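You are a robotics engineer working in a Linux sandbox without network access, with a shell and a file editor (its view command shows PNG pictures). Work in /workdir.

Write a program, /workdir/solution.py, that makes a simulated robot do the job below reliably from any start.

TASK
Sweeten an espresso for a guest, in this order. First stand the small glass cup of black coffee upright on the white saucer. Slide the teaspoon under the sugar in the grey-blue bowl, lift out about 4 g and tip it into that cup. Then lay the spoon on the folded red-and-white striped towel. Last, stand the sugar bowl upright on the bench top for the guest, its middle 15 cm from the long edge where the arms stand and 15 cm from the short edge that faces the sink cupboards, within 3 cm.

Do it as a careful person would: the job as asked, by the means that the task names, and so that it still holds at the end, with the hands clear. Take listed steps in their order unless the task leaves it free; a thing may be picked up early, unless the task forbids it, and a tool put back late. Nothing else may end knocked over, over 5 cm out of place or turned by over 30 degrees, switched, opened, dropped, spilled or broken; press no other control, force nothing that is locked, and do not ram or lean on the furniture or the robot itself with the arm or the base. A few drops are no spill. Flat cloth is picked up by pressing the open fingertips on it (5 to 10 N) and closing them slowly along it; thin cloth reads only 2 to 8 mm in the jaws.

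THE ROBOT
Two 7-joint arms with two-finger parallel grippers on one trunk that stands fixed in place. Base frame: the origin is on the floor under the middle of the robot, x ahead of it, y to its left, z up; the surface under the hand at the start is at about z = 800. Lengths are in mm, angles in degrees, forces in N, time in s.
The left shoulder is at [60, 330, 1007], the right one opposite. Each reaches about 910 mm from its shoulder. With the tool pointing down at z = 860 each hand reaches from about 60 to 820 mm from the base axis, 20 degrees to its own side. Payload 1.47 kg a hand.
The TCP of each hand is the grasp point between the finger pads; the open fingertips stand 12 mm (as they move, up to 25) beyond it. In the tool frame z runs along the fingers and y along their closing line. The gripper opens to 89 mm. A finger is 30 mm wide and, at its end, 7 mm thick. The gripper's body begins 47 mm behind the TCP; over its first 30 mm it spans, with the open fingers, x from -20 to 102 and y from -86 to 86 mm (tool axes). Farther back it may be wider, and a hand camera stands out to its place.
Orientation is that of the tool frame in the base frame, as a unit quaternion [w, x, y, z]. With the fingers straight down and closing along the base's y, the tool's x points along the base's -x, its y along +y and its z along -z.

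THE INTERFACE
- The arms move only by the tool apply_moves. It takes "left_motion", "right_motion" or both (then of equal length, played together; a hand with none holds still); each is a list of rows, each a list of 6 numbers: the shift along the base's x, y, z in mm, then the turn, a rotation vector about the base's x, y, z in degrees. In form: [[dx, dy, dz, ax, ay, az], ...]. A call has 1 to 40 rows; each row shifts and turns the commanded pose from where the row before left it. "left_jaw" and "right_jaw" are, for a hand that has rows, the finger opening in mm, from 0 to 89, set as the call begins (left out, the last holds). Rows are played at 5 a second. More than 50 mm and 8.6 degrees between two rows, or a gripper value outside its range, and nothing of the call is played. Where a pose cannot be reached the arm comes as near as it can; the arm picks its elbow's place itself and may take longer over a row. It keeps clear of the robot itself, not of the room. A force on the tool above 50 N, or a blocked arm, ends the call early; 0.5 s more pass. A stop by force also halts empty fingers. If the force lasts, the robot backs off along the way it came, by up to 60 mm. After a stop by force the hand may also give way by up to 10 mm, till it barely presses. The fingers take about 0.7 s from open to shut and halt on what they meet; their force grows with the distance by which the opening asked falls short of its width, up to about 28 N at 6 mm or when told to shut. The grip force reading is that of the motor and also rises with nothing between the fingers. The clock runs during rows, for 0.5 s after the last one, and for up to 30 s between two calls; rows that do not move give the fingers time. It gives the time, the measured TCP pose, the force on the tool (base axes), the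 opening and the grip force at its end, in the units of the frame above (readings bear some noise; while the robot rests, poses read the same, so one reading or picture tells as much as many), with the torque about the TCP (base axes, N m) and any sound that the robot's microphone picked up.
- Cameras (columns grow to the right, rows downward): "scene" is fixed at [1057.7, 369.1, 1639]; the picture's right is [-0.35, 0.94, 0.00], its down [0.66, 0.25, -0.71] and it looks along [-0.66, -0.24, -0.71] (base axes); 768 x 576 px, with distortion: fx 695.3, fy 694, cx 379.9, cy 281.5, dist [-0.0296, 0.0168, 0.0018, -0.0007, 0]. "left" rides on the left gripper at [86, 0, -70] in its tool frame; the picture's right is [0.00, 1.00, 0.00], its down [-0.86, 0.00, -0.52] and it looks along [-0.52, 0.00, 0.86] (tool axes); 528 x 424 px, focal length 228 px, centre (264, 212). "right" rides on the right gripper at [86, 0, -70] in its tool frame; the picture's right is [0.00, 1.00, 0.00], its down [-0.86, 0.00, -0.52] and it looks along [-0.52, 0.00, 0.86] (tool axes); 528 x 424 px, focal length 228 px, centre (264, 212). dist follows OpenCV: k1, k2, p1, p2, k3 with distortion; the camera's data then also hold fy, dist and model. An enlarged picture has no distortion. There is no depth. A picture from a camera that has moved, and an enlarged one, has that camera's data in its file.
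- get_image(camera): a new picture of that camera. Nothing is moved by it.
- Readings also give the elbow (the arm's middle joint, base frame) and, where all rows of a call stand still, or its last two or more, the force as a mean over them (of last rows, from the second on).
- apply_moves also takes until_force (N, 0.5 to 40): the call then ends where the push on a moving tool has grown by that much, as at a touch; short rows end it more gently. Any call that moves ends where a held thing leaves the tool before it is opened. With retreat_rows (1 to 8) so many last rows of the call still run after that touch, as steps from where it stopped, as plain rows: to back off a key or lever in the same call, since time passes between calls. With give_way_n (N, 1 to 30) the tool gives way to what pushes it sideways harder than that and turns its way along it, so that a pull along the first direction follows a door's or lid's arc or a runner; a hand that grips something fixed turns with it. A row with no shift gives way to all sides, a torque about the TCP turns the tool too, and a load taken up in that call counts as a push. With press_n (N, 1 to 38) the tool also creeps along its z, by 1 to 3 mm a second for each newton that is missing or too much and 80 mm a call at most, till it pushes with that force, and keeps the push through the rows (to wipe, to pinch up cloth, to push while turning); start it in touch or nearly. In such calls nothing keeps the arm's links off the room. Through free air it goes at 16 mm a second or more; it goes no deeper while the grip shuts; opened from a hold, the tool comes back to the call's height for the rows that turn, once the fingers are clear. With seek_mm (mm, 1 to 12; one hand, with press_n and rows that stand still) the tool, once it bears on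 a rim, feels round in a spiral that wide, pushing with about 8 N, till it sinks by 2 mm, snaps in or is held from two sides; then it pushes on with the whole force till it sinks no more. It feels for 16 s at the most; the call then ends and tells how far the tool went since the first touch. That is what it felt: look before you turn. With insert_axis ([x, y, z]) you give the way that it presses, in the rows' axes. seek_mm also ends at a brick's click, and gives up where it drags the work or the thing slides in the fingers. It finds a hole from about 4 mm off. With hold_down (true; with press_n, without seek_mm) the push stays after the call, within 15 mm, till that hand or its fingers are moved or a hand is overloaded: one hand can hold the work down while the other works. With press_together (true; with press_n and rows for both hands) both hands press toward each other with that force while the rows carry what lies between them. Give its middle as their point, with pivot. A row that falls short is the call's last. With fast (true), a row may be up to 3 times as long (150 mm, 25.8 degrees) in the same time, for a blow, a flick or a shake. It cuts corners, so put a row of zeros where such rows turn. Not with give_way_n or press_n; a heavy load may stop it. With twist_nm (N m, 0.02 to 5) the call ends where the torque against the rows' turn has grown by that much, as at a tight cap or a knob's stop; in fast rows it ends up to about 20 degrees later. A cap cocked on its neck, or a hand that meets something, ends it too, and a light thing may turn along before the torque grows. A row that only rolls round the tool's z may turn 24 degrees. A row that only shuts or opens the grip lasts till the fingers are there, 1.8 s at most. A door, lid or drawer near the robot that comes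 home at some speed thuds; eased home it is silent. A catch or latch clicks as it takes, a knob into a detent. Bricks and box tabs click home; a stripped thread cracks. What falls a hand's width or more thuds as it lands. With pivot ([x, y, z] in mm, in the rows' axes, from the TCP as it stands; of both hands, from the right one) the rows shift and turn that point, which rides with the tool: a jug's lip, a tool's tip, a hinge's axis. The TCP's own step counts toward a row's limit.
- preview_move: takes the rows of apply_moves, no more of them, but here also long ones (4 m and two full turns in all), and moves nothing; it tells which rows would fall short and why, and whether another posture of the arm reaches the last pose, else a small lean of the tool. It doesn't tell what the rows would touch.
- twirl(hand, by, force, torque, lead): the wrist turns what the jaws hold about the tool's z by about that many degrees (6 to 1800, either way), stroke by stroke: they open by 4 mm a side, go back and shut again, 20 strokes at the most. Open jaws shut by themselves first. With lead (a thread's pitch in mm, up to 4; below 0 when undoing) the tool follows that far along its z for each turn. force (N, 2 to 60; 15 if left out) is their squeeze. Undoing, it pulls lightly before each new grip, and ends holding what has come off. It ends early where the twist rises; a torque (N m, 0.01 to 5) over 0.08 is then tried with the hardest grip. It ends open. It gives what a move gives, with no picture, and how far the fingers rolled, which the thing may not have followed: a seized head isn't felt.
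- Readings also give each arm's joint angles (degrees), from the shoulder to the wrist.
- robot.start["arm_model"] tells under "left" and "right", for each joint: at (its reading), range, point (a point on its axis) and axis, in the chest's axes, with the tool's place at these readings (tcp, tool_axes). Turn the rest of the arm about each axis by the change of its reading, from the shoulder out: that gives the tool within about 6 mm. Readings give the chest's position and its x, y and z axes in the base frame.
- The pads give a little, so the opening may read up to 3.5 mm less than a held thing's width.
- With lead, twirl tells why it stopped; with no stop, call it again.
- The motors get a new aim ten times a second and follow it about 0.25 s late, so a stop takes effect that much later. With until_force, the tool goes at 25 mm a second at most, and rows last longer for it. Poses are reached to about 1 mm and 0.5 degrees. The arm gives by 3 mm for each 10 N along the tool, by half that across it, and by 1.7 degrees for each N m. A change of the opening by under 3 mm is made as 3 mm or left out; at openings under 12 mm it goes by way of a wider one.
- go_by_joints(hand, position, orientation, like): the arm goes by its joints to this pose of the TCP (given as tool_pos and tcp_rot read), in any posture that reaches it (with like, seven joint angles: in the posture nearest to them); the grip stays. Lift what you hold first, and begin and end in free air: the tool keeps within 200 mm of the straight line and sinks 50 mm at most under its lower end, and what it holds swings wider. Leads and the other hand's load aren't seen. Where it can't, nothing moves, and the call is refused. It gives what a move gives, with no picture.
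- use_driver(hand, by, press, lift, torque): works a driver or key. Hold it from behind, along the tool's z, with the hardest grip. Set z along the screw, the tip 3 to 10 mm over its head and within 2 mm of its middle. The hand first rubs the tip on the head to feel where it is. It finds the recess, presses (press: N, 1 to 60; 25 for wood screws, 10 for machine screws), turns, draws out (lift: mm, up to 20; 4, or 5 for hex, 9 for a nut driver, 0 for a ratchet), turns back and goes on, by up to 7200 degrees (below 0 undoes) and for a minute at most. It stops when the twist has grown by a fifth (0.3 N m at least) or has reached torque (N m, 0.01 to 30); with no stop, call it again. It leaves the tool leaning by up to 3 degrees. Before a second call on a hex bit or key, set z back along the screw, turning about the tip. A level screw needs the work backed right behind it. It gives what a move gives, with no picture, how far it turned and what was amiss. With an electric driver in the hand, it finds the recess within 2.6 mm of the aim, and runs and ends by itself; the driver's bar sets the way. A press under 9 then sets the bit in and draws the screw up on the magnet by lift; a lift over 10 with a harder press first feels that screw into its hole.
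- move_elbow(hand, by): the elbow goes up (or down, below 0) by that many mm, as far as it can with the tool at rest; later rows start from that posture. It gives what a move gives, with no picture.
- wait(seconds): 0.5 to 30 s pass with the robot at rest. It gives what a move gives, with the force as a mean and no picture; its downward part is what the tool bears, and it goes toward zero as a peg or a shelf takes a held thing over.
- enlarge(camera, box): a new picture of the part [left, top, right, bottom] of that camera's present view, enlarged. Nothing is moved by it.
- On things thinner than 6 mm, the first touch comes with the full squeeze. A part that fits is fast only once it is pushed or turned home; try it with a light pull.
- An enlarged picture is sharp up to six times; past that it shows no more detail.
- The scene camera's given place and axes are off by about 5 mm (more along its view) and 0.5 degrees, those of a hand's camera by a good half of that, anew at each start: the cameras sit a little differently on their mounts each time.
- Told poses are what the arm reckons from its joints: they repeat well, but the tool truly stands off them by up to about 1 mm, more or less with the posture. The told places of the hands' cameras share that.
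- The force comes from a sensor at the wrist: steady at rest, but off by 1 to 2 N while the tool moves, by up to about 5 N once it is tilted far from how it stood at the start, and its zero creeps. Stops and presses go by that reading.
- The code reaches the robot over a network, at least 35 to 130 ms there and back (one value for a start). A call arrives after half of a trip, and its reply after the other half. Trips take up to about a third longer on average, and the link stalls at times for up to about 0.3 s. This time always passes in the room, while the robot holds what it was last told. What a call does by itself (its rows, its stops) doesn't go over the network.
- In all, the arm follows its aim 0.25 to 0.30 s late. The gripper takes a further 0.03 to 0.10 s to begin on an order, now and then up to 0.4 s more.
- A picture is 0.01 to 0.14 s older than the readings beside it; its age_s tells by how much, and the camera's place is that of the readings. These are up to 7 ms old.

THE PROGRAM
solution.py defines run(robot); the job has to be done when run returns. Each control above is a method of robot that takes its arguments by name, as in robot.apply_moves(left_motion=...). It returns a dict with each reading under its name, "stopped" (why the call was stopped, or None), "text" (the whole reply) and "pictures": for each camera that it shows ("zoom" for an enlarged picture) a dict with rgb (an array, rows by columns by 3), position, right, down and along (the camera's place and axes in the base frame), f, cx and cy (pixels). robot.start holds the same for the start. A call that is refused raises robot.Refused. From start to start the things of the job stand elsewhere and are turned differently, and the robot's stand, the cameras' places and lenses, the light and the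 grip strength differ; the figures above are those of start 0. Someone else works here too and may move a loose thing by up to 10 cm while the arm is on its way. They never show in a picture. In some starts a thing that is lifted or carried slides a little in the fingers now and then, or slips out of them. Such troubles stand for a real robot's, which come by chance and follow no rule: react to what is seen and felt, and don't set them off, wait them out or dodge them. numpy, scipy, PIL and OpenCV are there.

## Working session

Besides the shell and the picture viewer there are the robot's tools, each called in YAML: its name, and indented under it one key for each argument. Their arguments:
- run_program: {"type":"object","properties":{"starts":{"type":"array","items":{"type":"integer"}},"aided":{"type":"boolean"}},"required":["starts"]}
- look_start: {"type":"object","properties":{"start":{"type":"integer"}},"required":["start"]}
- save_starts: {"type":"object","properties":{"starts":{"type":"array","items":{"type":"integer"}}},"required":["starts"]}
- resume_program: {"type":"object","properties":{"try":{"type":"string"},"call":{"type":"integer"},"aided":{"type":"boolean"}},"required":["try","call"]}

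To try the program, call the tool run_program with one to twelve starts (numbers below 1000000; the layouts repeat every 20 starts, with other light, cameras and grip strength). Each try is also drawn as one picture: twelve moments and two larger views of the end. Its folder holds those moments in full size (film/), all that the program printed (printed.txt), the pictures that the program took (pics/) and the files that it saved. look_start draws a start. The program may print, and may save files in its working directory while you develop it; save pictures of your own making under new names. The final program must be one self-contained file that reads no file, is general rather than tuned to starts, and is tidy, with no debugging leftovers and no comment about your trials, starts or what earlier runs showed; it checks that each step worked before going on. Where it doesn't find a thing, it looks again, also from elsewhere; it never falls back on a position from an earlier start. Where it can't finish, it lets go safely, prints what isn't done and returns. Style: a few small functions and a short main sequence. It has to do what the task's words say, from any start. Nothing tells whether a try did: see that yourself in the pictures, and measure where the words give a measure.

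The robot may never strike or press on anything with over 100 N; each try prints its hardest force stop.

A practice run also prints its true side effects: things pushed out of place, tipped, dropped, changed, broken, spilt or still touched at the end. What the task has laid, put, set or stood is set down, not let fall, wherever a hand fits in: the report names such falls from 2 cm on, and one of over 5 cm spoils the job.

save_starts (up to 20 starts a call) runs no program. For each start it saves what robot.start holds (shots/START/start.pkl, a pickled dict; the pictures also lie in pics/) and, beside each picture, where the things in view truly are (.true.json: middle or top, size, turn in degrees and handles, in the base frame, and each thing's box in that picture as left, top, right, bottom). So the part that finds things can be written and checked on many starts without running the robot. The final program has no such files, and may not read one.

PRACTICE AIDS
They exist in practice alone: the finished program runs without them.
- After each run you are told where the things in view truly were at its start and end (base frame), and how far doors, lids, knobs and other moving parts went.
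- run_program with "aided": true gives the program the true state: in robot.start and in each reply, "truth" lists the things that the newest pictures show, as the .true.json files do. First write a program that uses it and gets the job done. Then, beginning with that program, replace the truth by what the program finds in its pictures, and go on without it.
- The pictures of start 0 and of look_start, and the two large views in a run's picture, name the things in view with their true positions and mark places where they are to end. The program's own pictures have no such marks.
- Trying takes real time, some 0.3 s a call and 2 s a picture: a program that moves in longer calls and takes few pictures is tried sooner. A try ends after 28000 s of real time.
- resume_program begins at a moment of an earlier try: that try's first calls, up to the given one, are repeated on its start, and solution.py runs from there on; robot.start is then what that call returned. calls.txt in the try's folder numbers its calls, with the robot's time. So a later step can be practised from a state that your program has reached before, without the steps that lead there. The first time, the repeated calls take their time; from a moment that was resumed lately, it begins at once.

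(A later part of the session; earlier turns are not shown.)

```bash
cd /workdir && grep -n -B16 -A14 "TROUBLE" runs/054_start441/log.txt | cut -c1-200; echo; grep -n -B10 -A60 "TROUBLE the spoon slipped out of the left" runs/054_start443/log.txt | grep -v "fit\|shades" | cut -c1-200; cat tools/show.py tools/pics.py
```

```text
187-STEP lay_spoon
188-   203.6 r [ 579. -153. 1047.] h 19 F [-0.7, -1.0, 0.4] w 88.8 [ 27  -6  -8 121  -1  37   1] ez 1304 
189-   rec 35 towel
190-   towel size (138.0406494140625, 156.8384246826172)
191-SEE towel [ 653.1 -141.7  816. ] 0 err 
192-   206.7 r [ 464. -422. 1048.] h 32 F [-0.2, -0.9, 0.3] w 88.8 [ 21 -34 -37 136   1  51 -47] ez 1274 
193-BY JOINTS from [ 21 -34 -37 136   1  51 -47]
194-   209.3 r [ 464. -423. 1048.] h 33 F [-0.2, -1.2, 0.3] w 88.8 [ 13 -30 -31 136   8  52 -53] ez 1282 
195-   211.0 l [ 458.  208. 1019.] h -71 F [-0.2, 0.0, -0.4] w 8.9 [  18  -18  -30  147   75   68 -125] ez 1300 
196-BY JOINTS from [  18  -18  -30  147   75   68 -125]
197-   214.6 l [ 462. -282. 1050.] h -63 F [-0.2, 0.0, -0.3] w 8.5 [ 94  30 -44  94  79  20 -63] ez 1243 
198-   217.4 l [ 461. -281.  880.] h -63 F [0.4, -0.1, -0.2] w 8.5 [  87   44  -35   93  120   20 -101] ez 1189 
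199-   221.2 r [ 495. -454.  996.] h -65 F [0.8, -0.4, 0.2] w 24.1 [ -8  13 -20  96  21  94  34] ez 1281 
200-   rec 36 held_spoonZ
201-   fit 0.19 of 0.25 [-3.9 -1.6  0.   0.  12.8 23.2]
202-SEE held_spoon None
203:TROUBLE the spoon is not seen in the left hand
204-   222.8 r [ 494. -454.  996.] h -65 F [0.7, -0.3, 0.0] w 35.5 [ -7  13 -20  96  21  94  34] ez 1281 
205-   224.2 r [ 504. -475. 1040.] h -65 F [0.3, -0.2, -0.1] w 35.5 [-10  17 -21  85  22 103  34] ez 1273 
206-   225.1 r [ 504. -475. 1040.] h -65 F [0.4, -0.1, 0.2] w 35.5 [-10  17 -21  84  22 103  34] ez 1273 
207-   228.9 r [ 464. -422. 1048.] h 32 F [-0.5, -0.9, 0.4] w 88.8 [ 10 -30 -28 136   9  52 -54] ez 1285 
208-BY JOINTS from [ 10 -30 -28 136   9  52 -54]
209-   230.6 r [ 464. -423. 1048.] h 33 F [-0.4, -1.1, 0.3] w 88.8 [ 12 -30 -30 136   8  52 -53] ez 1283 
210-   231.4 l [ 461. -281.  880.] h -63 F [0.1, 0.3, -0.2] w 8.5 [  87   44  -35   93  120   20 -101] ez 1189 
211-   232.3 l [ 461. -281.  880.] h -63 F [0.1, 0.2, -0.3] w 8.5 [  87   44  -35   93  120   20 -101] ez 1189 
212-   233.3 l [ 456. -274.  880.] h -65 F [-0.2, 0.4, -0.3] w 8.5 [ 87  42 -34  94 105  17 -91] ez 1194 
213-   234.3 l [ 457. -274.  861.] h -65 F [0.0, 0.6, 1.6] w 8.5 [ 86  44 -33  94 110  18 -95] ez 1186 
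214-   237.3 l [ 456. -274.  844.] h -65 F [0.0, -0.3, 0.4] w 8.5 [ 86  46 -32  93 112  18 -97] ez 1178 stopped in row 12 (left hand): the force on the tool changed by as much as was a
215-   238.5 l [ 456. -274.  844.] h -65 F [-0.1, 0.2, 0.2] w 24.8 [ 86  46 -32  93 112  18 -97] ez 1178 
216-   240.0 l [ 440. -240.  876.] h -65 F [0.0, 0.2, 0.1] w 24.8 [  88   36  -34  103  112   17 -101] ez 1218 
217-   242.2 l [ 440. -239. 1010.] h -65 F [0.1, 0.3, 0.3] w 24.8 [ 96  23 -42 106  73  17 -66] ez 1262 

205-   rec 37 towel
206-   towel size (139.54708862304688, 157.79312133789062)
207-SEE towel [ 718.5 -116.2  816. ] 0 err 
208-   208.9 r [ 463. -424. 1048.] h 33 F [0.4, 0.2, 0.1] w 88.8 [ 25 -36 -40 136  -3  52 -45] ez 1269 
209-BY JOINTS from [ 25 -36 -40 136  -3  52 -45]
210-   210.8 r [ 463. -424. 1048.] h 32 F [0.3, -0.6, 0.2] w 88.8 [ 13 -31 -31 136   8  52 -53] ez 1282 
211-   212.2 l [443. 402. 997.] h -50 F [-0.7, 0.3, -0.3] w 8.8 [   4  -28  -41  151   61   56 -131] ez 1284 
212-BY JOINTS from [   4  -28  -41  151   61   56 -131]
213-   216.1 l [ 506. -284. 1051.] h -65 F [-0.5, -0.2, -0.6] w 8.8 [ 86  42 -52  72  54  47 -40] ez 1203 
214-   217.5 l [ 506. -284.  997.] h -65 F [-0.5, -0.2, -0.5] w 0.0 [ 86  43 -48  78  58  40 -44] ez 1196 stopped in row 4 (left hand): the held thing left the tool; the commanded pose i
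215:TROUBLE the spoon slipped out of the left hand
216-   218.8 l [ 506. -284.  997.] h -65 F [-0.7, -0.2, 0.0] w 12.0 [ 86  43 -48  78  58  40 -44] ez 1196 
217-   220.2 l [ 492. -256. 1036.] h -65 F [-0.9, -0.5, 0.2] w 12.0 [ 90  35 -51  85  53  41 -44] ez 1227 
218-   221.0 l [ 492. -256. 1036.] h -65 F [-0.5, -0.3, -0.1] w 12.0 [ 90  35 -51  85  53  41 -43] ez 1227 
219-   225.4 l [ 450.  392. 1048.] h -46 F [-0.2, -0.2, 0.1] w 88.8 [ 54 -59 -55 134 -30  65 -31] ez 1185 
220-BY JOINTS from [ 54 -59 -55 134 -30  65 -31]
221-   228.0 l [ 449.  391. 1048.] h -46 F [-0.2, 0.0, 0.0] w 88.8 [ 19 -33 -34 136   7  57 -62] ez 1276 
222-   229.0 r [ 463. -423. 1048.] h 32 F [0.1, -0.2, 0.2] w 88.8 [ 13 -31 -31 136   8  52 -53] ez 1282 
223-   229.8 r [ 463. -423. 1048.] h 32 F [0.0, -0.3, 0.3] w 88.8 [ 13 -31 -31 136   8  52 -53] ez 1282 
224-BY JOINTS from [ 13 -31 -31 136   8  52 -53]
225-   231.5 r [ 464. -423. 1048.] h 32 F [0.2, -0.3, 0.2] w 88.8 [ 13 -30 -31 136   8  52 -53] ez 1283 
226-STEP lay_spoon
227-   233.8 r [ 579. -154. 1048.] h 19 F [-0.1, 0.2, 0.4] w 88.8 [ 18  -6   1 121   0  37   0] ez 1304 
228-   rec 38 towel
229-   towel size (139.45407104492188, 157.8993377685547)
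230-SEE towel [ 718.5 -116.   816. ] 0 err 
231-   235.9 r [ 447. -328. 1048.] h 59 F [0.1, -0.7, 0.2] w 88.8 [ 19 -31 -27 136  14  61 -71] ez 1283 
232-   rec 39 spoon
234-   rec 40 spoonZ
237-SEE spoon [ 504.6 -240.5  815.4] -80 err 
238-   246.7 r [ 514. -291.  962.] h -80 F [0.0, -0.7, -0.3] w 21.6 [ -4   1   0 118  20  67  68] ez 1299 
239-   rec 41 spoonZ
242-SEE spoon [ 501.6 -242.3  823.8] -79 err 
243-   251.5 r [ 509. -277.  884.] h -80 F [0.3, -1.3, -0.7] w 21.6 [ -6   9   0 122  33  62  54] ez 1288 
244-   rec 42 spoonZ
247-SEE spoon [ 505.7 -239.7  828.8] -86 err 
248-   253.4 r [ 508. -270.  866.] h -86 F [0.3, -1.6, -0.8] w 21.6 [ -8  12   0 125  43  62  50] ez 1284 
249-   rec 43 spoonZ
252-SEE spoon [ 500.3 -232.4  823.4] -79 err 
253-   255.9 r [ 513. -336.  952.] h -86 F [-0.1, -1.5, -0.8] w 21.6 [-13   7  -5 115  36  77  54] ez 1291 
254-   257.0 r [ 515. -308.  958.] h -79 F [0.4, -1.2, -0.7] w 21.6 [ -8   5  -2 114  29  74  57] ez 1294 
255-   rec 44 spoonZ
258-SEE spoon [ 501.1 -241.3  823.4] -79 err 
259-   261.8 r [ 507. -275.  884.] h -79 F [0.3, -1.1, -0.5] w 21.6 [ -6   9   0 123  33  62  54] ez 1289 
260-   rec 45 spoonZ
263-SEE spoon [ 501.8 -239.   826.4] -79 err 
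264-   263.8 r [ 507. -265.  866.] h -79 F [0.2, -1.2, -0.8] w 21.6 [ -6  12   1 122  37  62  50] ez 1282 
265-   rec 46 spoonZ
268-SEE spoon [ 506.1 -240.1  830. ] -88 err 
269-   265.3 r [ 507. -256.  872.] h -88 F [0.4, -1.8, -0.7] w 21.6 [ -8  10   1 126  46  61  51] ez 1286 
270-   268.1 r [ 507. -256.  846.] h -88 F [0.9, -1.6, -0.7] w 21.6 [ -8  13   1 127  47  58  48] ez 1280 
271-   269.0 r [ 507. -256.  847.] h -88 F [0.6, -1.6, -0.6] w 21.6 [ -8  13   1 127  47  58  49] ez 1281 
272-   270.2 r [ 507. -256.  847.] h -88 F [0.7, -1.6, -0.6] w 6.8 [ -8  13   1 127  47  58  49] ez 1281 
273-   271.2 r [ 507. -256.  869.] h -88 F [0.5, -1.5, -1.5] w 6.8 [ -8  10   1 126  46  61  51] ez 1286 
274-   273.2 r [ 530. -332.  869.] h -99 F [-0.3, 0.0, -0.4] w 6.8 [  2   7  -3 125   1  47  98] ez 1291 
275-   274.1 r [ 530. -332.  869.] h -99 F [-0.2, 0.1, -0.3] w 6.8 [  2   7  -3 125   1  47  98] ez 1291 
exec(open('/workdir/tools/v.py').read())
run=sys.argv[1]; n=int(sys.argv[2]); w=1440//n if n>2 else 528
ims=[]
for k in sys.argv[3:]:
    rr,k=(k.split(':') if ':' in k else (run,k))
    r=get(glob.glob(f'/workdir/runs/{rr}/rec{int(k):03d}_*.pkl')[0]); ims.append(label(r['picture']['rgb'],r['name'],w/528))
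ims+=[ims[0]*0]*(-len(ims)%n)
cv2.imwrite('/workdir/view/a.png',np.vstack([np.hstack(ims[k:k+n]) for k in range(0,len(ims),n)])[...,::-1])
import sys,glob,json,cv2,numpy as np
d,n=sys.argv[1],int(sys.argv[2]); w=1440//n; ims=[]
for k in sys.argv[3:]:
    f=glob.glob(f'/workdir/runs/{d}/pics/{int(k):03d}_*.png')[0]
    im=cv2.resize(cv2.imread(f),(w,w*424//528),interpolation=cv2.INTER_AREA); cv2.putText(im,k,(4,16),0,.55,(0,255,255),2); ims.append(im)
ims+=[ims[0]*0]*(-len(ims)%n)
cv2.imwrite('/workdir/view/a.png',np.vstack([np.hstack(ims[k:k+n]) for k in range(0,len(ims),n)]))
```

```bash
cd /workdir && ls -ld --time-style=full-iso runs/054* | awk '{print $7,$9}'; grep -n "log\|debug\|TODO\|truth\|open(" solution.py | head -20; python -m pyflakes solution.py 2>&1 | head; python tools/show.py 054_start443 4 39 41 43 46
```

```text
08:24:55.166280189 runs/054_start436
08:25:07.698280647 runs/054_start437
08:24:55.534280202 runs/054_start438
08:25:12.434280820 runs/054_start439
08:27:28.606285797 runs/054_start440
08:27:16.866285368 runs/054_start441
08:25:16.598280972 runs/054_start442
08:26:57.722284668 runs/054_start443
261:    image = smooth(np.log(picture["rgb"] + 25.0), 0.7)
394:    """The logarithms of red, green and blue, relative to the picture's prevailing colour."""
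395:    logs = smooth(np.log(picture["rgb"] + 10.0), 0.8)
396:    return np.moveaxis(logs - np.median(logs[:260].reshape(-1, 3), 0), 2, 0)
552:    facets = smooth(np.abs(np.gradient(smooth(np.log(shades), 0.7))).min(0), 4)
555:    white = cv2.morphologyEx(white, cv2.MORPH_CLOSE, np.ones((9, 9))) & (facets > 0.45 * np.percentile(facets, 95))
python3.13: No module named pyflakes
```

View /workdir/view/a.png

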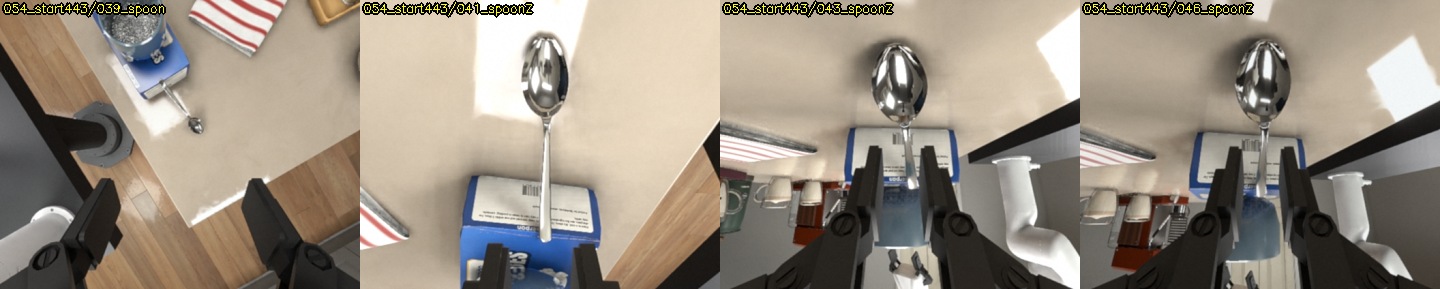

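run_program:
  starts: [444,445,446,447,448,449,450,451,452,453,454,455]
  aided: false

```text
start 444: the program ran to its end; ended at 321 s after 165 calls; force stops 0; side effects: none; picture: runs/055_start444/film.png
truly, at the start (base frame, mm): small glass cup middle [615.0, 347.0, 838.0], turned 23.0 degrees; saucer middle [408.0, 219.0, 810.0], turned -77.0 degrees; teaspoon middle [435.0, -428.0, 807.0], turned 114.0 degrees; sugar bowl middle [450.0, -100.0, 883.0], turned -90.0 degrees; folded tea towel middle [673.0, 42.0, 808.0], turned 29.0 degrees; coffee bench front top [470.0, 470.0, 800.0], turned -90.0 degrees; sugar box middle [450.0, -100.0, 827.0], turned -90.0 degrees
truly, at the end (base frame, mm): small glass cup middle [416.0, 229.0, 844.0], turned 51.0 degrees; saucer middle [408.0, 219.0, 810.0], turned -77.0 degrees; teaspoon middle [654.0, 27.0, 823.0], turned 31.0 degrees; sugar bowl middle [480.0, -330.0, 829.0], turned -89.0 degrees; folded tea towel middle [673.0, 42.0, 808.0], turned 29.0 degrees; coffee bench front top [470.0, 470.0, 800.0], turned -90.0 degrees; sugar box middle [450.0, -100.0, 827.0], turned -90.0 degrees; decaf coffee capsule middle [824.0, -166.0, 818.0], turned 55.0 degrees; steel waste bowl middle [870.0, -370.0, 835.0], turned -90.0 degrees; vanilla coffee capsule middle [872.0, -219.0, 818.0], turned 105.0 degrees; used vanilla coffee capsule middle [667.0, 637.0, 814.0], turned -86.0 degrees; decaf coffee capsule middle [873.0, -168.0, 818.0], turned -180.0 degrees; wooden capsule tray middle [875.0, -145.0, 809.0], turned -93.0 degrees; dark coffee capsule middle [833.0, -71.0, 818.0], turned -38.0 degrees; mild coffee capsule middle [877.0, -119.0, 818.0], turned 104.0 degrees;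 double-wall glass mug middle [857.0, 413.0, 852.0], turned -6.0 degrees
truly, parts that move: milk spout turns from 0 (shut) to 75 (open) degrees: 0 at the start, 0 to 0 on the way, 0 at the end; froth dial turns from -60 (shut) to 60 (open) degrees: 60 at the start, 60 to 60 on the way, 60 at the end; latte machine capsule lid turns from 0 (shut) to 85 (open) degrees: -0 at the start, -0 to -0 on the way, -0 at the end; frother button slides from 0 (shut) to 2 (open) mm: -0 at the start, -0 to -0 on the way, -0 at the end
The job is done.

start 445: the program ran to its end; ended at 275 s after 153 calls; force stops 0; side effects: none; picture: runs/055_start445/film.png
truly, at the start (base frame, mm): small glass cup middle [638.0, 425.0, 838.0], turned -84.0 degrees; saucer middle [526.0, 150.0, 810.0], turned 82.0 degrees; teaspoon middle [442.0, -181.0, 807.0], turned -164.0 degrees; sugar bowl middle [450.0, -50.0, 883.0], turned -90.0 degrees; folded tea towel middle [660.0, -259.0, 808.0], turned 24.0 degrees; coffee bench front top [470.0, 520.0, 800.0], turned -90.0 degrees; sugar box middle [450.0, -50.0, 827.0], turned -90.0 degrees; cup size dial middle [682.0, 745.0, 1063.0], turned to -50.0 degrees (shut -50.0, open 50.0); steam machine brew button middle [688.0, 747.0, 1031.0], slid to -0.0 (shut 0.0, open 2.0); decaf coffee capsule middle [824.0, -116.0, 818.0], turned 55.0 degrees
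truly, at the end (base frame, mm): small glass cup middle [519.0, 143.0, 844.0], turned -136.0 degrees; saucer middle [526.0, 150.0, 810.0], turned 82.0 degrees; teaspoon middle [661.0, -262.0, 824.0], turned 7.0 degrees; sugar bowl middle [482.0, -281.0, 829.0], turned -89.0 degrees; folded tea towel middle [660.0, -260.0, 808.0], turned 24.0 degrees; coffee bench front top [470.0, 520.0, 800.0], turned -90.0 degrees; sugar box middle [450.0, -50.0, 827.0], turned -90.0 degrees; decaf coffee capsule middle [824.0, -116.0, 818.0], turned 55.0 degrees; steel waste bowl middle [870.0, -320.0, 835.0], turned -90.0 degrees; used dark coffee capsule middle [867.0, -301.0, 817.0], turned -90.0 degrees; used mild coffee capsule middle [874.0, -340.0, 817.0], turned -20.0 degrees; vanilla coffee capsule middle [872.0, -169.0, 818.0], turned 105.0 degrees; decaf coffee capsule middle [873.0, -118.0, 818.0], turned -180.0 degrees; cup size dial middle [682.0, 745.0, 1063.0], turned to -50.0 degrees (shut -50.0, open 50.0); wooden capsule tray middle [875.0, -95.0, 809.0], turned -93.0 degrees; dark coffee capsule middle [833.0, -21.0, 818.0], turned -38.0 degrees
truly, parts that move: cup size dial turns from -50 (shut) to 50 (open) degrees: -50 at the start, -50 to -50 on the way, -50 at the end; steam machine brew button slides from 0 (shut) to 2 (open) mm: -0 at the start, -0 to -0 on the way, -0 at the end; froth dial turns from -60 (shut) to 60 (open) degrees: 60 at the start, 60 to 60 on the way, 60 at the end; latte machine capsule lid turns from 0 (shut) to 85 (open) degrees: -0 at the start, -0 to -0 on the way, -0 at the end; espresso button slides from 0 (shut) to 2 (open) mm: -0 at the start, -0 to -0 on the way, -0 at the end; long coffee button slides from 0 (shut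) to 2 (open) mm: -0 at the start, -0 to -0 on the way, -0 at the end; steam wand turns from 0 (shut) to 72 (open) degrees: 0 at the start, 0 to 0 on the way, 0 at the end
The job is done.

start 446: the program ran to its end; ended at 235 s after 130 calls; force stops 0; side effects: none; picture: runs/055_start446/film.png
truly, at the start (base frame, mm): small glass cup middle [674.0, 202.0, 838.0], turned -161.0 degrees; saucer middle [504.0, 395.0, 810.0], turned -171.0 degrees; teaspoon middle [445.0, -350.0, 807.0], turned -55.0 degrees; sugar bowl middle [450.0, -50.0, 883.0], turned -90.0 degrees; folded tea towel middle [665.0, -143.0, 808.0], turned 9.0 degrees; coffee bench front top [470.0, 520.0, 800.0], turned -90.0 degrees; cup size dial middle [682.0, 745.0, 1063.0], turned to -50.0 degrees (shut -50.0, open 50.0); sugar box middle [450.0, -50.0, 827.0], turned -90.0 degrees; steam wand middle [721.0, 758.0, 940.0], turned to 0.0 degrees (shut 0.0, open 72.0); used vanilla coffee capsule middle [667.0, 687.0, 814.0], turned -86.0 degrees; steam machine capsule lid middle [727.0, 808.0, 1105.0], turned to -0.0 degrees (shut 0.0, open 100.0); steam machine drip tray middle [692.0, 783.0, 828.0], turned -55.0 degrees; double-wall glass mug middle [801.0, 684.0, 852.0], turned 56.0 degrees; steam espresso machine middle [814.0, 868.0, 956.0], turned -55.0 degrees
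truly, at the end (base frame, mm): small glass cup middle [498.0, 385.0, 844.0], turned -125.0 degrees; saucer middle [504.0, 395.0, 810.0], turned -171.0 degrees; teaspoon middle [664.0, -145.0, 824.0], turned 17.0 degrees; sugar bowl middle [482.0, -281.0, 829.0], turned -89.0 degrees; folded tea towel middle [665.0, -143.0, 808.0], turned 9.0 degrees; coffee bench front top [470.0, 520.0, 800.0], turned -90.0 degrees; sugar box middle [450.0, -50.0, 827.0], turned -90.0 degrees; steel waste bowl middle [870.0, -320.0, 835.0], turned -90.0 degrees; decaf coffee capsule middle [824.0, -116.0, 818.0], turned 55.0 degrees; used mild coffee capsule middle [874.0, -340.0, 817.0], turned -20.0 degrees; vanilla coffee capsule middle [872.0, -169.0, 818.0], turned 105.0 degrees; decaf coffee capsule middle [873.0, -118.0, 818.0], turned -180.0 degrees; cup size dial middle [682.0, 745.0, 1063.0], turned to -50.0 degrees (shut -50.0, open 50.0); wooden capsule tray middle [875.0, -95.0, 809.0], turned -93.0 degrees; dark coffee capsule middle [833.0, -21.0, 818.0], turned -38.0 degrees; vanilla coffee capsule middle [918.0, -168.0, 818.0], turned -101.0 degrees
truly, parts that move: cup size dial turns from -50 (shut) to 50 (open) degrees: -50 at the start, -50 to -50 on the way, -50 at the end; steam wand turns from 0 (shut) to 72 (open) degrees: 0 at the start, 0 to 0 on the way, 0 at the end; steam machine capsule lid turns from 0 (shut) to 100 (open) degrees: -0 at the start, -0 to -0 on the way, -0 at the end; froth dial turns from -60 (shut) to 60 (open) degrees: 60 at the start, 60 to 60 on the way, 60 at the end; latte machine capsule lid turns from 0 (shut) to 85 (open) degrees: -0 at the start, -0 to -0 on the way, -0 at the end; long coffee button slides from 0 (shut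) to 2 (open) mm: -0 at the start, -0 to -0 on the way, -0 at the end; latte button slides from 0 (shut) to 2 (open) mm: -0 at the start, -0 to -0 on the way, -0 at the end
The job is done.

start 447: the program ran to its end; ended at 561 s after 315 calls; force stops 0; side effects: none; picture: runs/055_start447/film.png
truly, at the start (base frame, mm): small glass cup middle [700.0, 472.0, 838.0], turned -160.0 degrees; saucer middle [433.0, 385.0, 810.0], turned 20.0 degrees; teaspoon middle [412.0, -246.0, 807.0], turned 156.0 degrees; sugar bowl middle [450.0, -50.0, 883.0], turned -90.0 degrees; folded tea towel middle [647.0, -90.0, 808.0], turned 5.0 degrees; coffee bench front top [470.0, 520.0, 800.0], turned -90.0 degrees; sugar box middle [450.0, -50.0, 827.0], turned -90.0 degrees; cup size dial middle [682.0, 745.0, 1063.0], turned to -50.0 degrees (shut -50.0, open 50.0); steam machine brew button middle [688.0, 747.0, 1031.0], slid to -0.0 (shut 0.0, open 2.0); decaf coffee capsule middle [824.0, -116.0, 818.0], turned 55.0 degrees; folding cup shelf middle [651.0, 829.0, 945.0], turned to 92.0 degrees (shut 0.0, open 92.0); dark coffee capsule middle [833.0, -21.0, 818.0], turned -38.0 degrees
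truly, at the end (base frame, mm): small glass cup middle [427.0, 377.0, 844.0], turned -128.0 degrees; saucer middle [433.0, 385.0, 810.0], turned 20.0 degrees; teaspoon middle [643.0, -89.0, 824.0], turned 22.0 degrees; sugar bowl middle [480.0, -278.0, 829.0], turned -90.0 degrees; folded tea towel middle [647.0, -90.0, 808.0], turned 5.0 degrees; coffee bench front top [470.0, 520.0, 800.0], turned -90.0 degrees; sugar box middle [450.0, -50.0, 827.0], turned -90.0 degrees; decaf coffee capsule middle [824.0, -116.0, 818.0], turned 55.0 degrees; steel waste bowl middle [870.0, -320.0, 835.0], turned -90.0 degrees; vanilla coffee capsule middle [872.0, -169.0, 818.0], turned 105.0 degrees; decaf coffee capsule middle [873.0, -118.0, 818.0], turned -180.0 degrees; cup size dial middle [682.0, 745.0, 1063.0], turned to -50.0 degrees (shut -50.0, open 50.0); steam machine brew button middle [688.0, 747.0, 1031.0], slid to -0.0 (shut 0.0, open 2.0); wooden capsule tray middle [875.0, -95.0, 809.0], turned -93.0 degrees; dark coffee capsule middle [833.0, -21.0, 818.0], turned -38.0 degrees; used vanilla coffee capsule middle [667.0, 687.0, 814.0], turned -86.0 degrees
truly, parts that move: cup size dial turns from -50 (shut) to 50 (open) degrees: -50 at the start, -50 to -50 on the way, -50 at the end; steam machine brew button slides from 0 (shut) to 2 (open) mm: -0 at the start, -0 to -0 on the way, -0 at the end; folding cup shelf turns from 0 (shut) to 92 (open) degrees: 92 at the start, 92 to 92 on the way, 92 at the end; froth dial turns from -60 (shut) to 60 (open) degrees: 60 at the start, 60 to 60 on the way, 60 at the end; latte machine capsule lid turns from 0 (shut) to 85 (open) degrees: -0 at the start, -0 to -0 on the way, -0 at the end; espresso button slides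 from 0 (shut) to 2 (open) mm: -0 at the start, -0 to -0 on the way, -0 at the end; long coffee button slides from 0 (shut) to 2 (open) mm: -0 at the start, -0 to -0 on the way, -0 at the end; steam wand turns from 0 (shut) to 72 (open) degrees: 0 at the start, 0 to 0 on the way, 0 at the end
The spoon slipped out of the right hand.
The spoon slipped out of the right hand.
The spoon slipped out of the right hand.
The spoon slipped out of the left hand.
The spoon slipped out of the right hand.
The job is done.

start 448: the program ran to its end; ended at 223 s after 129 calls; force stops 0; side effects: none; picture: runs/055_start448/film.png
truly, at the start (base frame, mm): small glass cup middle [676.0, 284.0, 838.0], turned 164.0 degrees; saucer middle [455.0, 337.0, 810.0], turned 49.0 degrees; teaspoon middle [584.0, -365.0, 807.0], turned 42.0 degrees; sugar bowl middle [450.0, -50.0, 883.0], turned -90.0 degrees; folded tea towel middle [646.0, -136.0, 808.0], turned 149.0 degrees; coffee bench front top [470.0, 520.0, 800.0], turned -90.0 degrees; sugar box middle [450.0, -50.0, 827.0], turned -90.0 degrees; folding cup shelf middle [651.0, 828.0, 945.0], turned to 92.0 degrees (shut 0.0, open 92.0); used vanilla coffee capsule middle [667.0, 687.0, 814.0], turned -86.0 degrees; steam wand middle [721.0, 757.0, 940.0], turned to 0.0 degrees (shut 0.0, open 72.0)
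truly, at the end (base frame, mm): small glass cup middle [448.0, 347.0, 844.0], turned 135.0 degrees; saucer middle [455.0, 337.0, 810.0], turned 49.0 degrees; teaspoon middle [646.0, -136.0, 824.0], turned 18.0 degrees; sugar bowl middle [481.0, -282.0, 829.0], turned -88.0 degrees; folded tea towel middle [646.0, -136.0, 808.0], turned 149.0 degrees; coffee bench front top [470.0, 520.0, 800.0], turned -90.0 degrees; sugar box middle [450.0, -50.0, 827.0], turned -90.0 degrees; decaf coffee capsule middle [824.0, -116.0, 818.0], turned 55.0 degrees; steel waste bowl middle [870.0, -320.0, 835.0], turned -90.0 degrees; used dark coffee capsule middle [867.0, -301.0, 817.0], turned -90.0 degrees; used mild coffee capsule middle [874.0, -340.0, 817.0], turned -20.0 degrees; vanilla coffee capsule middle [872.0, -169.0, 818.0], turned 105.0 degrees; decaf coffee capsule middle [873.0, -118.0, 818.0], turned -180.0 degrees; wooden capsule tray middle [875.0, -95.0, 809.0], turned -93.0 degrees; dark coffee capsule middle [833.0, -21.0, 818.0], turned -38.0 degrees; used vanilla coffee capsule middle [667.0, 687.0, 814.0], turned -86.0 degrees
truly, parts that move: folding cup shelf turns from 0 (shut) to 92 (open) degrees: 92 at the start, 92 to 92 on the way, 92 at the end; steam wand turns from 0 (shut) to 72 (open) degrees: 0 at the start, 0 to 0 on the way, 0 at the end; milk spout turns from 0 (shut) to 75 (open) degrees: 0 at the start, 0 to 0 on the way, 0 at the end; froth dial turns from -60 (shut) to 60 (open) degrees: 60 at the start, 60 to 60 on the way, 60 at the end; latte machine capsule lid turns from 0 (shut) to 85 (open) degrees: -0 at the start, -0 to -0 on the way, -0 at the end; long coffee button slides from 0 (shut) to 2 (open) mm: -0 at the start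, -0 to -0 on the way, -0 at the end; latte button slides from 0 (shut) to 2 (open) mm: -0 at the start, -0 to -0 on the way, -0 at the end
The job is done.

start 449: the program ran to its end; ended at 380 s after 211 calls; force stops 0; side effects: none; picture: runs/055_start449/film.png
truly, at the start (base frame, mm): small glass cup middle [717.0, 223.0, 838.0], turned -173.0 degrees; saucer middle [384.0, 318.0, 810.0], turned -17.0 degrees; teaspoon middle [407.0, -302.0, 807.0], turned 173.0 degrees; sugar bowl middle [400.0, -50.0, 883.0], turned -90.0 degrees; folded tea towel middle [619.0, -71.0, 808.0], turned -83.0 degrees; coffee bench front top [420.0, 520.0, 800.0], turned -90.0 degrees; sugar box middle [400.0, -50.0, 827.0], turned -90.0 degrees; cup size dial middle [632.0, 745.0, 1063.0], turned to -50.0 degrees (shut -50.0, open 50.0); steam machine brew button middle [638.0, 747.0, 1031.0], slid to -0.0 (shut 0.0, open 2.0); folding cup shelf middle [601.0, 829.0, 945.0], turned to 92.0 degrees (shut 0.0, open 92.0); steam wand middle [671.0, 758.0, 940.0], turned to 0.0 degrees (shut 0.0, open 72.0); used vanilla coffee capsule middle [617.0, 687.0, 814.0], turned -86.0 degrees
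truly, at the end (base frame, mm): small glass cup middle [385.0, 309.0, 844.0], turned -81.0 degrees; saucer middle [384.0, 318.0, 810.0], turned -17.0 degrees; teaspoon middle [627.0, -71.0, 824.0], turned 24.0 degrees; sugar bowl middle [430.0, -280.0, 829.0], turned -90.0 degrees; folded tea towel middle [619.0, -71.0, 808.0], turned -83.0 degrees; coffee bench front top [420.0, 520.0, 800.0], turned -90.0 degrees; sugar box middle [400.0, -50.0, 827.0], turned -90.0 degrees; decaf coffee capsule middle [774.0, -116.0, 818.0], turned 55.0 degrees; steel waste bowl middle [820.0, -320.0, 835.0], turned -90.0 degrees; used dark coffee capsule middle [817.0, -301.0, 817.0], turned -90.0 degrees; vanilla coffee capsule middle [822.0, -169.0, 818.0], turned 105.0 degrees; cup size dial middle [632.0, 745.0, 1063.0], turned to -50.0 degrees (shut -50.0, open 50.0); double-wall glass mug middle [807.0, 463.0, 852.0], turned -6.0 degrees; steam machine brew button middle [638.0, 747.0, 1031.0], slid to -0.0 (shut 0.0, open 2.0); used vanilla coffee capsule middle [617.0, 687.0, 814.0], turned -86.0 degrees; decaf coffee capsule middle [823.0, -118.0, 818.0], turned -180.0 degrees
truly, parts that move: cup size dial turns from -50 (shut) to 50 (open) degrees: -50 at the start, -50 to -50 on the way, -50 at the end; steam machine brew button slides from 0 (shut) to 2 (open) mm: -0 at the start, -0 to -0 on the way, -0 at the end; folding cup shelf turns from 0 (shut) to 92 (open) degrees: 92 at the start, 92 to 92 on the way, 92 at the end; steam wand turns from 0 (shut) to 72 (open) degrees: 0 at the start, 0 to 0 on the way, 0 at the end; froth dial turns from -60 (shut) to 60 (open) degrees: 60 at the start, 60 to 60 on the way, 60 at the end; latte machine capsule lid turns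 from 0 (shut) to 85 (open) degrees: -0 at the start, -0 to -0 on the way, -0 at the end; frother button slides from 0 (shut) to 2 (open) mm: -0 at the start, -0 to -0 on the way, -0 at the end; espresso button slides from 0 (shut) to 2 (open) mm: -0 at the start, -0 to -0 on the way, -0 at the end
The cup has slid in the left hand.
The spoon slipped out of the right hand.
The job is done.

start 450: the program ran to its end; ended at 241 s after 130 calls; force stops 0; side effects: none; picture: runs/055_start450/film.png
truly, at the start (base frame, mm): small glass cup middle [660.0, 314.0, 838.0], turned 130.0 degrees; saucer middle [360.0, 441.0, 810.0], turned 174.0 degrees; teaspoon middle [396.0, -306.0, 807.0], turned -3.0 degrees; sugar bowl middle [400.0, 0.0, 883.0], turned -90.0 degrees; folded tea towel middle [602.0, -39.0, 808.0], turned -108.0 degrees; coffee bench front top [420.0, 570.0, 800.0], turned -90.0 degrees; sugar box middle [400.0, 0.0, 827.0], turned -90.0 degrees; cup size dial middle [632.0, 795.0, 1063.0], turned to -50.0 degrees (shut -50.0, open 50.0); steam machine brew button middle [638.0, 797.0, 1031.0], slid to -0.0 (shut 0.0, open 2.0); folding cup shelf middle [601.0, 878.0, 945.0], turned to 92.0 degrees (shut 0.0, open 92.0); steam machine capsule lid middle [677.0, 857.0, 1105.0], turned to -0.0 degrees (shut 0.0, open 100.0); steam wand middle [671.0, 807.0, 940.0], turned to 0.0 degrees (shut 0.0, open 72.0)
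truly, at the end (base frame, mm): small glass cup middle [361.0, 452.0, 844.0], turned 89.0 degrees; saucer middle [360.0, 441.0, 810.0], turned 174.0 degrees; teaspoon middle [601.0, -39.0, 824.0], turned 28.0 degrees; sugar bowl middle [428.0, -227.0, 829.0], turned -91.0 degrees; folded tea towel middle [602.0, -40.0, 808.0], turned -107.0 degrees; coffee bench front top [420.0, 570.0, 800.0], turned -90.0 degrees; sugar box middle [400.0, 0.0, 827.0], turned -90.0 degrees; decaf coffee capsule middle [774.0, -66.0, 818.0], turned 55.0 degrees; steel waste bowl middle [820.0, -270.0, 835.0], turned -90.0 degrees; vanilla coffee capsule middle [822.0, -119.0, 818.0], turned 105.0 degrees; decaf coffee capsule middle [823.0, -68.0, 818.0], turned -180.0 degrees; double-wall glass mug middle [807.0, 513.0, 852.0], turned -6.0 degrees; froth dial middle [842.0, 236.0, 1029.0], turned to 60.0 degrees (shut -60.0, open 60.0); wooden capsule tray middle [825.0, -45.0, 809.0], turned -93.0 degrees; dark coffee capsule middle [783.0, 29.0, 818.0], turned -38.0 degrees; milk container lid middle [851.0, 229.0, 951.0], turned -98.0 degrees
truly, parts that move: cup size dial turns from -50 (shut) to 50 (open) degrees: -50 at the start, -50 to -50 on the way, -50 at the end; steam machine brew button slides from 0 (shut) to 2 (open) mm: -0 at the start, -0 to -0 on the way, -0 at the end; folding cup shelf turns from 0 (shut) to 92 (open) degrees: 92 at the start, 92 to 92 on the way, 92 at the end; steam machine capsule lid turns from 0 (shut) to 100 (open) degrees: -0 at the start, -0 to -0 on the way, -0 at the end; steam wand turns from 0 (shut) to 72 (open) degrees: 0 at the start, 0 to 0 on the way, 0 at the end; froth dial turns from -60 (shut) to 60 (open) degrees: 60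 at the start, 60 to 60 on the way, 60 at the end; latte machine capsule lid turns from 0 (shut) to 85 (open) degrees: -0 at the start, -0 to -0 on the way, -0 at the end; espresso button slides from 0 (shut) to 2 (open) mm: -0 at the start, -0 to -0 on the way, -0 at the end
The job is done.

start 451: the program ran to its end; ended at 380 s after 211 calls; force stops 0; side effects: none; picture: runs/055_start451/film.png
truly, at the start (base frame, mm): small glass cup middle [776.0, 287.0, 838.0], turned -167.0 degrees; saucer middle [537.0, 363.0, 810.0], turned 168.0 degrees; teaspoon middle [404.0, -266.0, 807.0], turned 92.0 degrees; sugar bowl middle [500.0, -100.0, 883.0], turned -90.0 degrees; folded tea towel middle [690.0, -117.0, 808.0], turned -110.0 degrees; coffee bench front top [520.0, 470.0, 800.0], turned -90.0 degrees; sugar box middle [500.0, -100.0, 827.0], turned -90.0 degrees; folding cup shelf middle [701.0, 778.0, 945.0], turned to 92.0 degrees (shut 0.0, open 92.0); used vanilla coffee capsule middle [717.0, 637.0, 814.0], turned -86.0 degrees; steam wand middle [771.0, 707.0, 940.0], turned to 0.0 degrees (shut 0.0, open 72.0)
truly, at the end (base frame, mm): small glass cup middle [530.0, 355.0, 844.0], turned -122.0 degrees; saucer middle [537.0, 363.0, 810.0], turned 168.0 degrees; teaspoon middle [691.0, -120.0, 824.0], turned 19.0 degrees; sugar bowl middle [528.0, -331.0, 829.0], turned -87.0 degrees; folded tea towel middle [690.0, -117.0, 808.0], turned -110.0 degrees; coffee bench front top [520.0, 470.0, 800.0], turned -90.0 degrees; sugar box middle [500.0, -101.0, 827.0], turned -90.0 degrees; decaf coffee capsule middle [874.0, -166.0, 818.0], turned 55.0 degrees; steel waste bowl middle [920.0, -370.0, 835.0],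 turned -90.0 degrees; used mild coffee capsule middle [924.0, -390.0, 817.0], turned -20.0 degrees; vanilla coffee capsule middle [922.0, -219.0, 818.0], turned 105.0 degrees; decaf coffee capsule middle [923.0, -168.0, 818.0], turned -180.0 degrees; wooden capsule tray middle [925.0, -145.0, 809.0], turned -93.0 degrees; used vanilla coffee capsule middle [717.0, 637.0, 814.0], turned -86.0 degrees; dark coffee capsule middle [883.0, -71.0, 818.0], turned -38.0 degrees; vanilla coffee capsule middle [968.0, -219.0, 818.0], turned -101.0 degrees
truly, parts that move: folding cup shelf turns from 0 (shut) to 92 (open) degrees: 92 at the start, 92 to 92 on the way, 92 at the end; steam wand turns from 0 (shut) to 72 (open) degrees: 0 at the start, 0 to 0 on the way, 0 at the end; milk spout turns from 0 (shut) to 75 (open) degrees: 0 at the start, 0 to 0 on the way, 0 at the end
The cup has slid in the left hand.
The spoon is not seen in the left hand.
The job is done.

start 452: the program ran to its end; ended at 347 s after 185 calls; force stops 0; side effects: none; picture: runs/055_start452/film.png
truly, at the start (base frame, mm): small glass cup middle [658.0, 445.0, 838.0], turned -1.0 degrees; saucer middle [438.0, 326.0, 810.0], turned -101.0 degrees; teaspoon middle [563.0, -222.0, 807.0], turned 120.0 degrees; sugar bowl middle [450.0, 0.0, 883.0], turned -90.0 degrees; folded tea towel middle [645.0, 2.0, 808.0], turned -134.0 degrees; coffee bench front top [470.0, 570.0, 800.0], turned -90.0 degrees; sugar box middle [450.0, 0.0, 827.0], turned -90.0 degrees; cup size dial middle [682.0, 795.0, 1063.0], turned to -50.0 degrees (shut -50.0, open 50.0); steam machine brew button middle [688.0, 797.0, 1031.0], slid to -0.0 (shut 0.0, open 2.0); folding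 cup shelf middle [651.0, 878.0, 945.0], turned to 92.0 degrees (shut 0.0, open 92.0)
truly, at the end (base frame, mm): small glass cup middle [444.0, 316.0, 844.0], turned -62.0 degrees; saucer middle [438.0, 326.0, 810.0], turned -101.0 degrees; teaspoon middle [647.0, 4.0, 824.0], turned 30.0 degrees; sugar bowl middle [485.0, -226.0, 829.0], turned -92.0 degrees; folded tea towel middle [645.0, 1.0, 808.0], turned -134.0 degrees; coffee bench front top [470.0, 570.0, 800.0], turned -90.0 degrees; sugar box middle [450.0, 0.0, 827.0], turned -90.0 degrees; decaf coffee capsule middle [824.0, -66.0, 818.0], turned 55.0 degrees; steel waste bowl middle [870.0, -270.0, 835.0], turned -90.0 degrees; used dark coffee capsule middle [867.0, -251.0, 817.0], turned -90.0 degrees; vanilla coffee capsule middle [872.0, -119.0, 818.0], turned 105.0 degrees; decaf coffee capsule middle [873.0, -68.0, 818.0], turned -180.0 degrees; wooden capsule tray middle [875.0, -45.0, 809.0], turned -93.0 degrees; dark coffee capsule middle [833.0, 29.0, 818.0], turned -38.0 degrees; vanilla coffee capsule middle [918.0, -119.0, 818.0], turned -101.0 degrees; mild coffee capsule middle [877.0, -19.0, 818.0], turned 104.0 degrees
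truly, parts that move: cup size dial turns from -50 (shut) to 50 (open) degrees: -50 at the start, -50 to -50 on the way, -50 at the end; steam machine brew button slides from 0 (shut) to 2 (open) mm: -0 at the start, -0 to -0 on the way, -0 at the end; folding cup shelf turns from 0 (shut) to 92 (open) degrees: 92 at the start, 92 to 92 on the way, 92 at the end; froth dial turns from -60 (shut) to 60 (open) degrees: 60 at the start, 60 to 60 on the way, 60 at the end; latte machine capsule lid turns from 0 (shut) to 85 (open) degrees: -0 at the start, -0 to -0 on the way, -0 at the end; espresso button slides from 0 (shut) to 2 (open) mm: -0 at the start, -0 to -0 on the way, -0 at the end; long coffee button slides from 0 (shut) to 2 (open) mm: -0 at the start, -0 to -0 on the way, -0 at the end
The spoon slipped out of the left hand.
The job is done.

start 453: the program ran to its end; ended at 291 s after 153 calls; force stops 0; side effects: none; picture: runs/055_start453/film.png
truly, at the start (base frame, mm): small glass cup middle [723.0, 235.0, 838.0], turned 155.0 degrees; saucer middle [458.0, 378.0, 810.0], turned -147.0 degrees; teaspoon middle [483.0, -184.0, 807.0], turned 173.0 degrees; sugar bowl middle [450.0, -50.0, 883.0], turned -90.0 degrees; folded tea towel middle [642.0, -27.0, 808.0], turned 170.0 degrees; coffee bench front top [470.0, 520.0, 800.0], turned -90.0 degrees; sugar box middle [450.0, -50.0, 827.0], turned -90.0 degrees
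truly, at the end (base frame, mm): small glass cup middle [451.0, 385.0, 844.0], turned 138.0 degrees; saucer middle [458.0, 378.0, 810.0], turned -147.0 degrees; teaspoon middle [644.0, -24.0, 824.0], turned 27.0 degrees; sugar bowl middle [486.0, -280.0, 829.0], turned -92.0 degrees; folded tea towel middle [642.0, -27.0, 808.0], turned 170.0 degrees; coffee bench front top [470.0, 520.0, 800.0], turned -90.0 degrees; sugar box middle [450.0, -50.0, 827.0], turned -90.0 degrees; steel waste bowl middle [870.0, -320.0, 835.0], turned -90.0 degrees; decaf coffee capsule middle [824.0, -116.0, 818.0], turned 55.0 degrees; used dark coffee capsule middle [867.0, -301.0, 817.0], turned -90.0 degrees; used mild coffee capsule middle [874.0, -340.0, 817.0], turned -20.0 degrees; vanilla coffee capsule middle [872.0, -169.0, 818.0], turned 105.0 degrees; decaf coffee capsule middle [873.0, -118.0, 818.0], turned -180.0 degrees; wooden capsule tray middle [875.0, -95.0, 809.0], turned -93.0 degrees; dark coffee capsule middle [833.0, -21.0, 818.0], turned -38.0 degrees; vanilla coffee capsule middle [918.0, -169.0, 818.0], turned -101.0 degrees
truly, parts that move: milk spout turns from 0 (shut) to 75 (open) degrees: 0 at the start, 0 to 0 on the way, 0 at the end; froth dial turns from -60 (shut) to 60 (open) degrees: 60 at the start, 60 to 60 on the way, 60 at the end; latte machine capsule lid turns from 0 (shut) to 85 (open) degrees: -0 at the start, -0 to -0 on the way, -0 at the end; espresso button slides from 0 (shut) to 2 (open) mm: -0 at the start, -0 to -0 on the way, -0 at the end; long coffee button slides from 0 (shut) to 2 (open) mm: -0 at the start, -0 to -0 on the way, -0 at the end; latte button slides from 0 (shut) to 2 (open) mm: -0 at the start, -0 to -0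 on the way, -0 at the end
The job is done.

start 454: the program ran to its end; ended at 242 s after 135 calls; force stops 0; side effects: none; picture: runs/055_start454/film.png
truly, at the start (base frame, mm): small glass cup middle [624.0, 308.0, 838.0], turned 68.0 degrees; saucer middle [358.0, 201.0, 810.0], turned 4.0 degrees; teaspoon middle [348.0, -300.0, 807.0], turned -94.0 degrees; sugar bowl middle [400.0, 0.0, 883.0], turned -90.0 degrees; folded tea towel middle [600.0, -51.0, 808.0], turned -93.0 degrees; coffee bench front top [420.0, 570.0, 800.0], turned -90.0 degrees; sugar box middle [400.0, 0.0, 827.0], turned -90.0 degrees; folding cup shelf middle [601.0, 878.0, 945.0], turned to 92.0 degrees (shut 0.0, open 92.0); steam wand middle [671.0, 807.0, 940.0], turned to 0.0 degrees (shut 0.0, open 72.0); used vanilla coffee capsule middle [618.0, 737.0, 814.0], turned -86.0 degrees
truly, at the end (base frame, mm): small glass cup middle [359.0, 215.0, 844.0], turned 90.0 degrees; saucer middle [358.0, 201.0, 810.0], turned 4.0 degrees; teaspoon middle [605.0, -50.0, 824.0], turned 27.0 degrees; sugar bowl middle [425.0, -230.0, 829.0], turned -90.0 degrees; folded tea towel middle [600.0, -51.0, 808.0], turned -93.0 degrees; coffee bench front top [420.0, 570.0, 800.0], turned -90.0 degrees; sugar box middle [400.0, 0.0, 827.0], turned -90.0 degrees; decaf coffee capsule middle [774.0, -66.0, 818.0], turned 55.0 degrees; steel waste bowl middle [820.0, -270.0, 835.0], turned -90.0 degrees; used dark coffee capsule middle [817.0, -251.0, 817.0], turned -90.0 degrees; used mild coffee capsule middle [824.0, -290.0, 817.0], turned -20.0 degrees; vanilla coffee capsule middle [822.0, -119.0, 818.0], turned 105.0 degrees; milk spout middle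 [832.0, 282.0, 979.0], turned to 0.0 degrees (shut 0.0, open 75.0); double-wall glass mug middle [807.0, 513.0, 852.0], turned -6.0 degrees; decaf coffee capsule middle [823.0, -68.0, 818.0], turned -180.0 degrees; froth dial middle [842.0, 236.0, 1029.0], turned to 60.0 degrees (shut -60.0, open 60.0)
truly, parts that move: folding cup shelf turns from 0 (shut) to 92 (open) degrees: 92 at the start, 92 to 92 on the way, 92 at the end; steam wand turns from 0 (shut) to 72 (open) degrees: 0 at the start, 0 to 0 on the way, 0 at the end; milk spout turns from 0 (shut) to 75 (open) degrees: 0 at the start, 0 to 0 on the way, 0 at the end; froth dial turns from -60 (shut) to 60 (open) degrees: 60 at the start, 60 to 60 on the way, 60 at the end; latte machine capsule lid turns from 0 (shut) to 85 (open) degrees: -0 at the start, -0 to -0 on the way, -0 at the end; frother button slides from 0 (shut) to 2 (open) mm: -0 at the start, -0 to -0 on the way, -0 at the end
The job is done.

start 455: the program ran to its end; ended at 248 s after 132 calls; force stops 0; side effects: none; picture: runs/055_start455/film.png
truly, at the start (base frame, mm): small glass cup middle [706.0, 405.0, 838.0], turned -76.0 degrees; saucer middle [458.0, 176.0, 810.0], turned 28.0 degrees; teaspoon middle [436.0, -234.0, 807.0], turned 111.0 degrees; sugar bowl middle [500.0, -50.0, 883.0], turned -90.0 degrees; folded tea towel middle [676.0, -100.0, 808.0], turned 92.0 degrees; coffee bench front top [520.0, 520.0, 800.0], turned -90.0 degrees; sugar box middle [500.0, -50.0, 827.0], turned -90.0 degrees; cup size dial middle [732.0, 745.0, 1063.0], turned to -50.0 degrees (shut -50.0, open 50.0); steam machine brew button middle [738.0, 747.0, 1031.0], slid to -0.0 (shut 0.0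, open 2.0)
truly, at the end (base frame, mm): small glass cup middle [460.0, 164.0, 844.0], turned -93.0 degrees; saucer middle [458.0, 176.0, 810.0], turned 28.0 degrees; teaspoon middle [679.0, -102.0, 824.0], turned 20.0 degrees; sugar bowl middle [531.0, -279.0, 829.0], turned -89.0 degrees; folded tea towel middle [676.0, -99.0, 808.0], turned 92.0 degrees; coffee bench front top [520.0, 520.0, 800.0], turned -90.0 degrees; sugar box middle [500.0, -50.0, 827.0], turned -90.0 degrees; decaf coffee capsule middle [874.0, -116.0, 818.0], turned 55.0 degrees; steel waste bowl middle [920.0, -320.0, 835.0], turned -90.0 degrees; vanilla coffee capsule middle [922.0, -169.0, 818.0], turned 105.0 degrees; decaf coffee capsule middle [923.0, -118.0, 818.0], turned -180.0 degrees; wooden capsule tray middle [925.0, -95.0, 809.0], turned -93.0 degrees; dark coffee capsule middle [883.0, -21.0, 818.0], turned -38.0 degrees; mild coffee capsule middle [927.0, -69.0, 818.0], turned 104.0 degrees
truly, parts that move: cup size dial turns from -50 (shut) to 50 (open) degrees: -50 at the start, -50 to -50 on the way, -50 at the end; steam machine brew button slides from 0 (shut) to 2 (open) mm: -0 at the start, -0 to -0 on the way, -0 at the end; froth dial turns from -60 (shut) to 60 (open) degrees: 60 at the start, 60 to 60 on the way, 60 at the end; latte machine capsule lid turns from 0 (shut) to 85 (open) degrees: -0 at the start, -0 to -0 on the way, -0 at the end; steam wand turns from 0 (shut) to 72 (open) degrees: 0 at the start, 0 to 0 on the way, 0 at the end
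The job is done.
```

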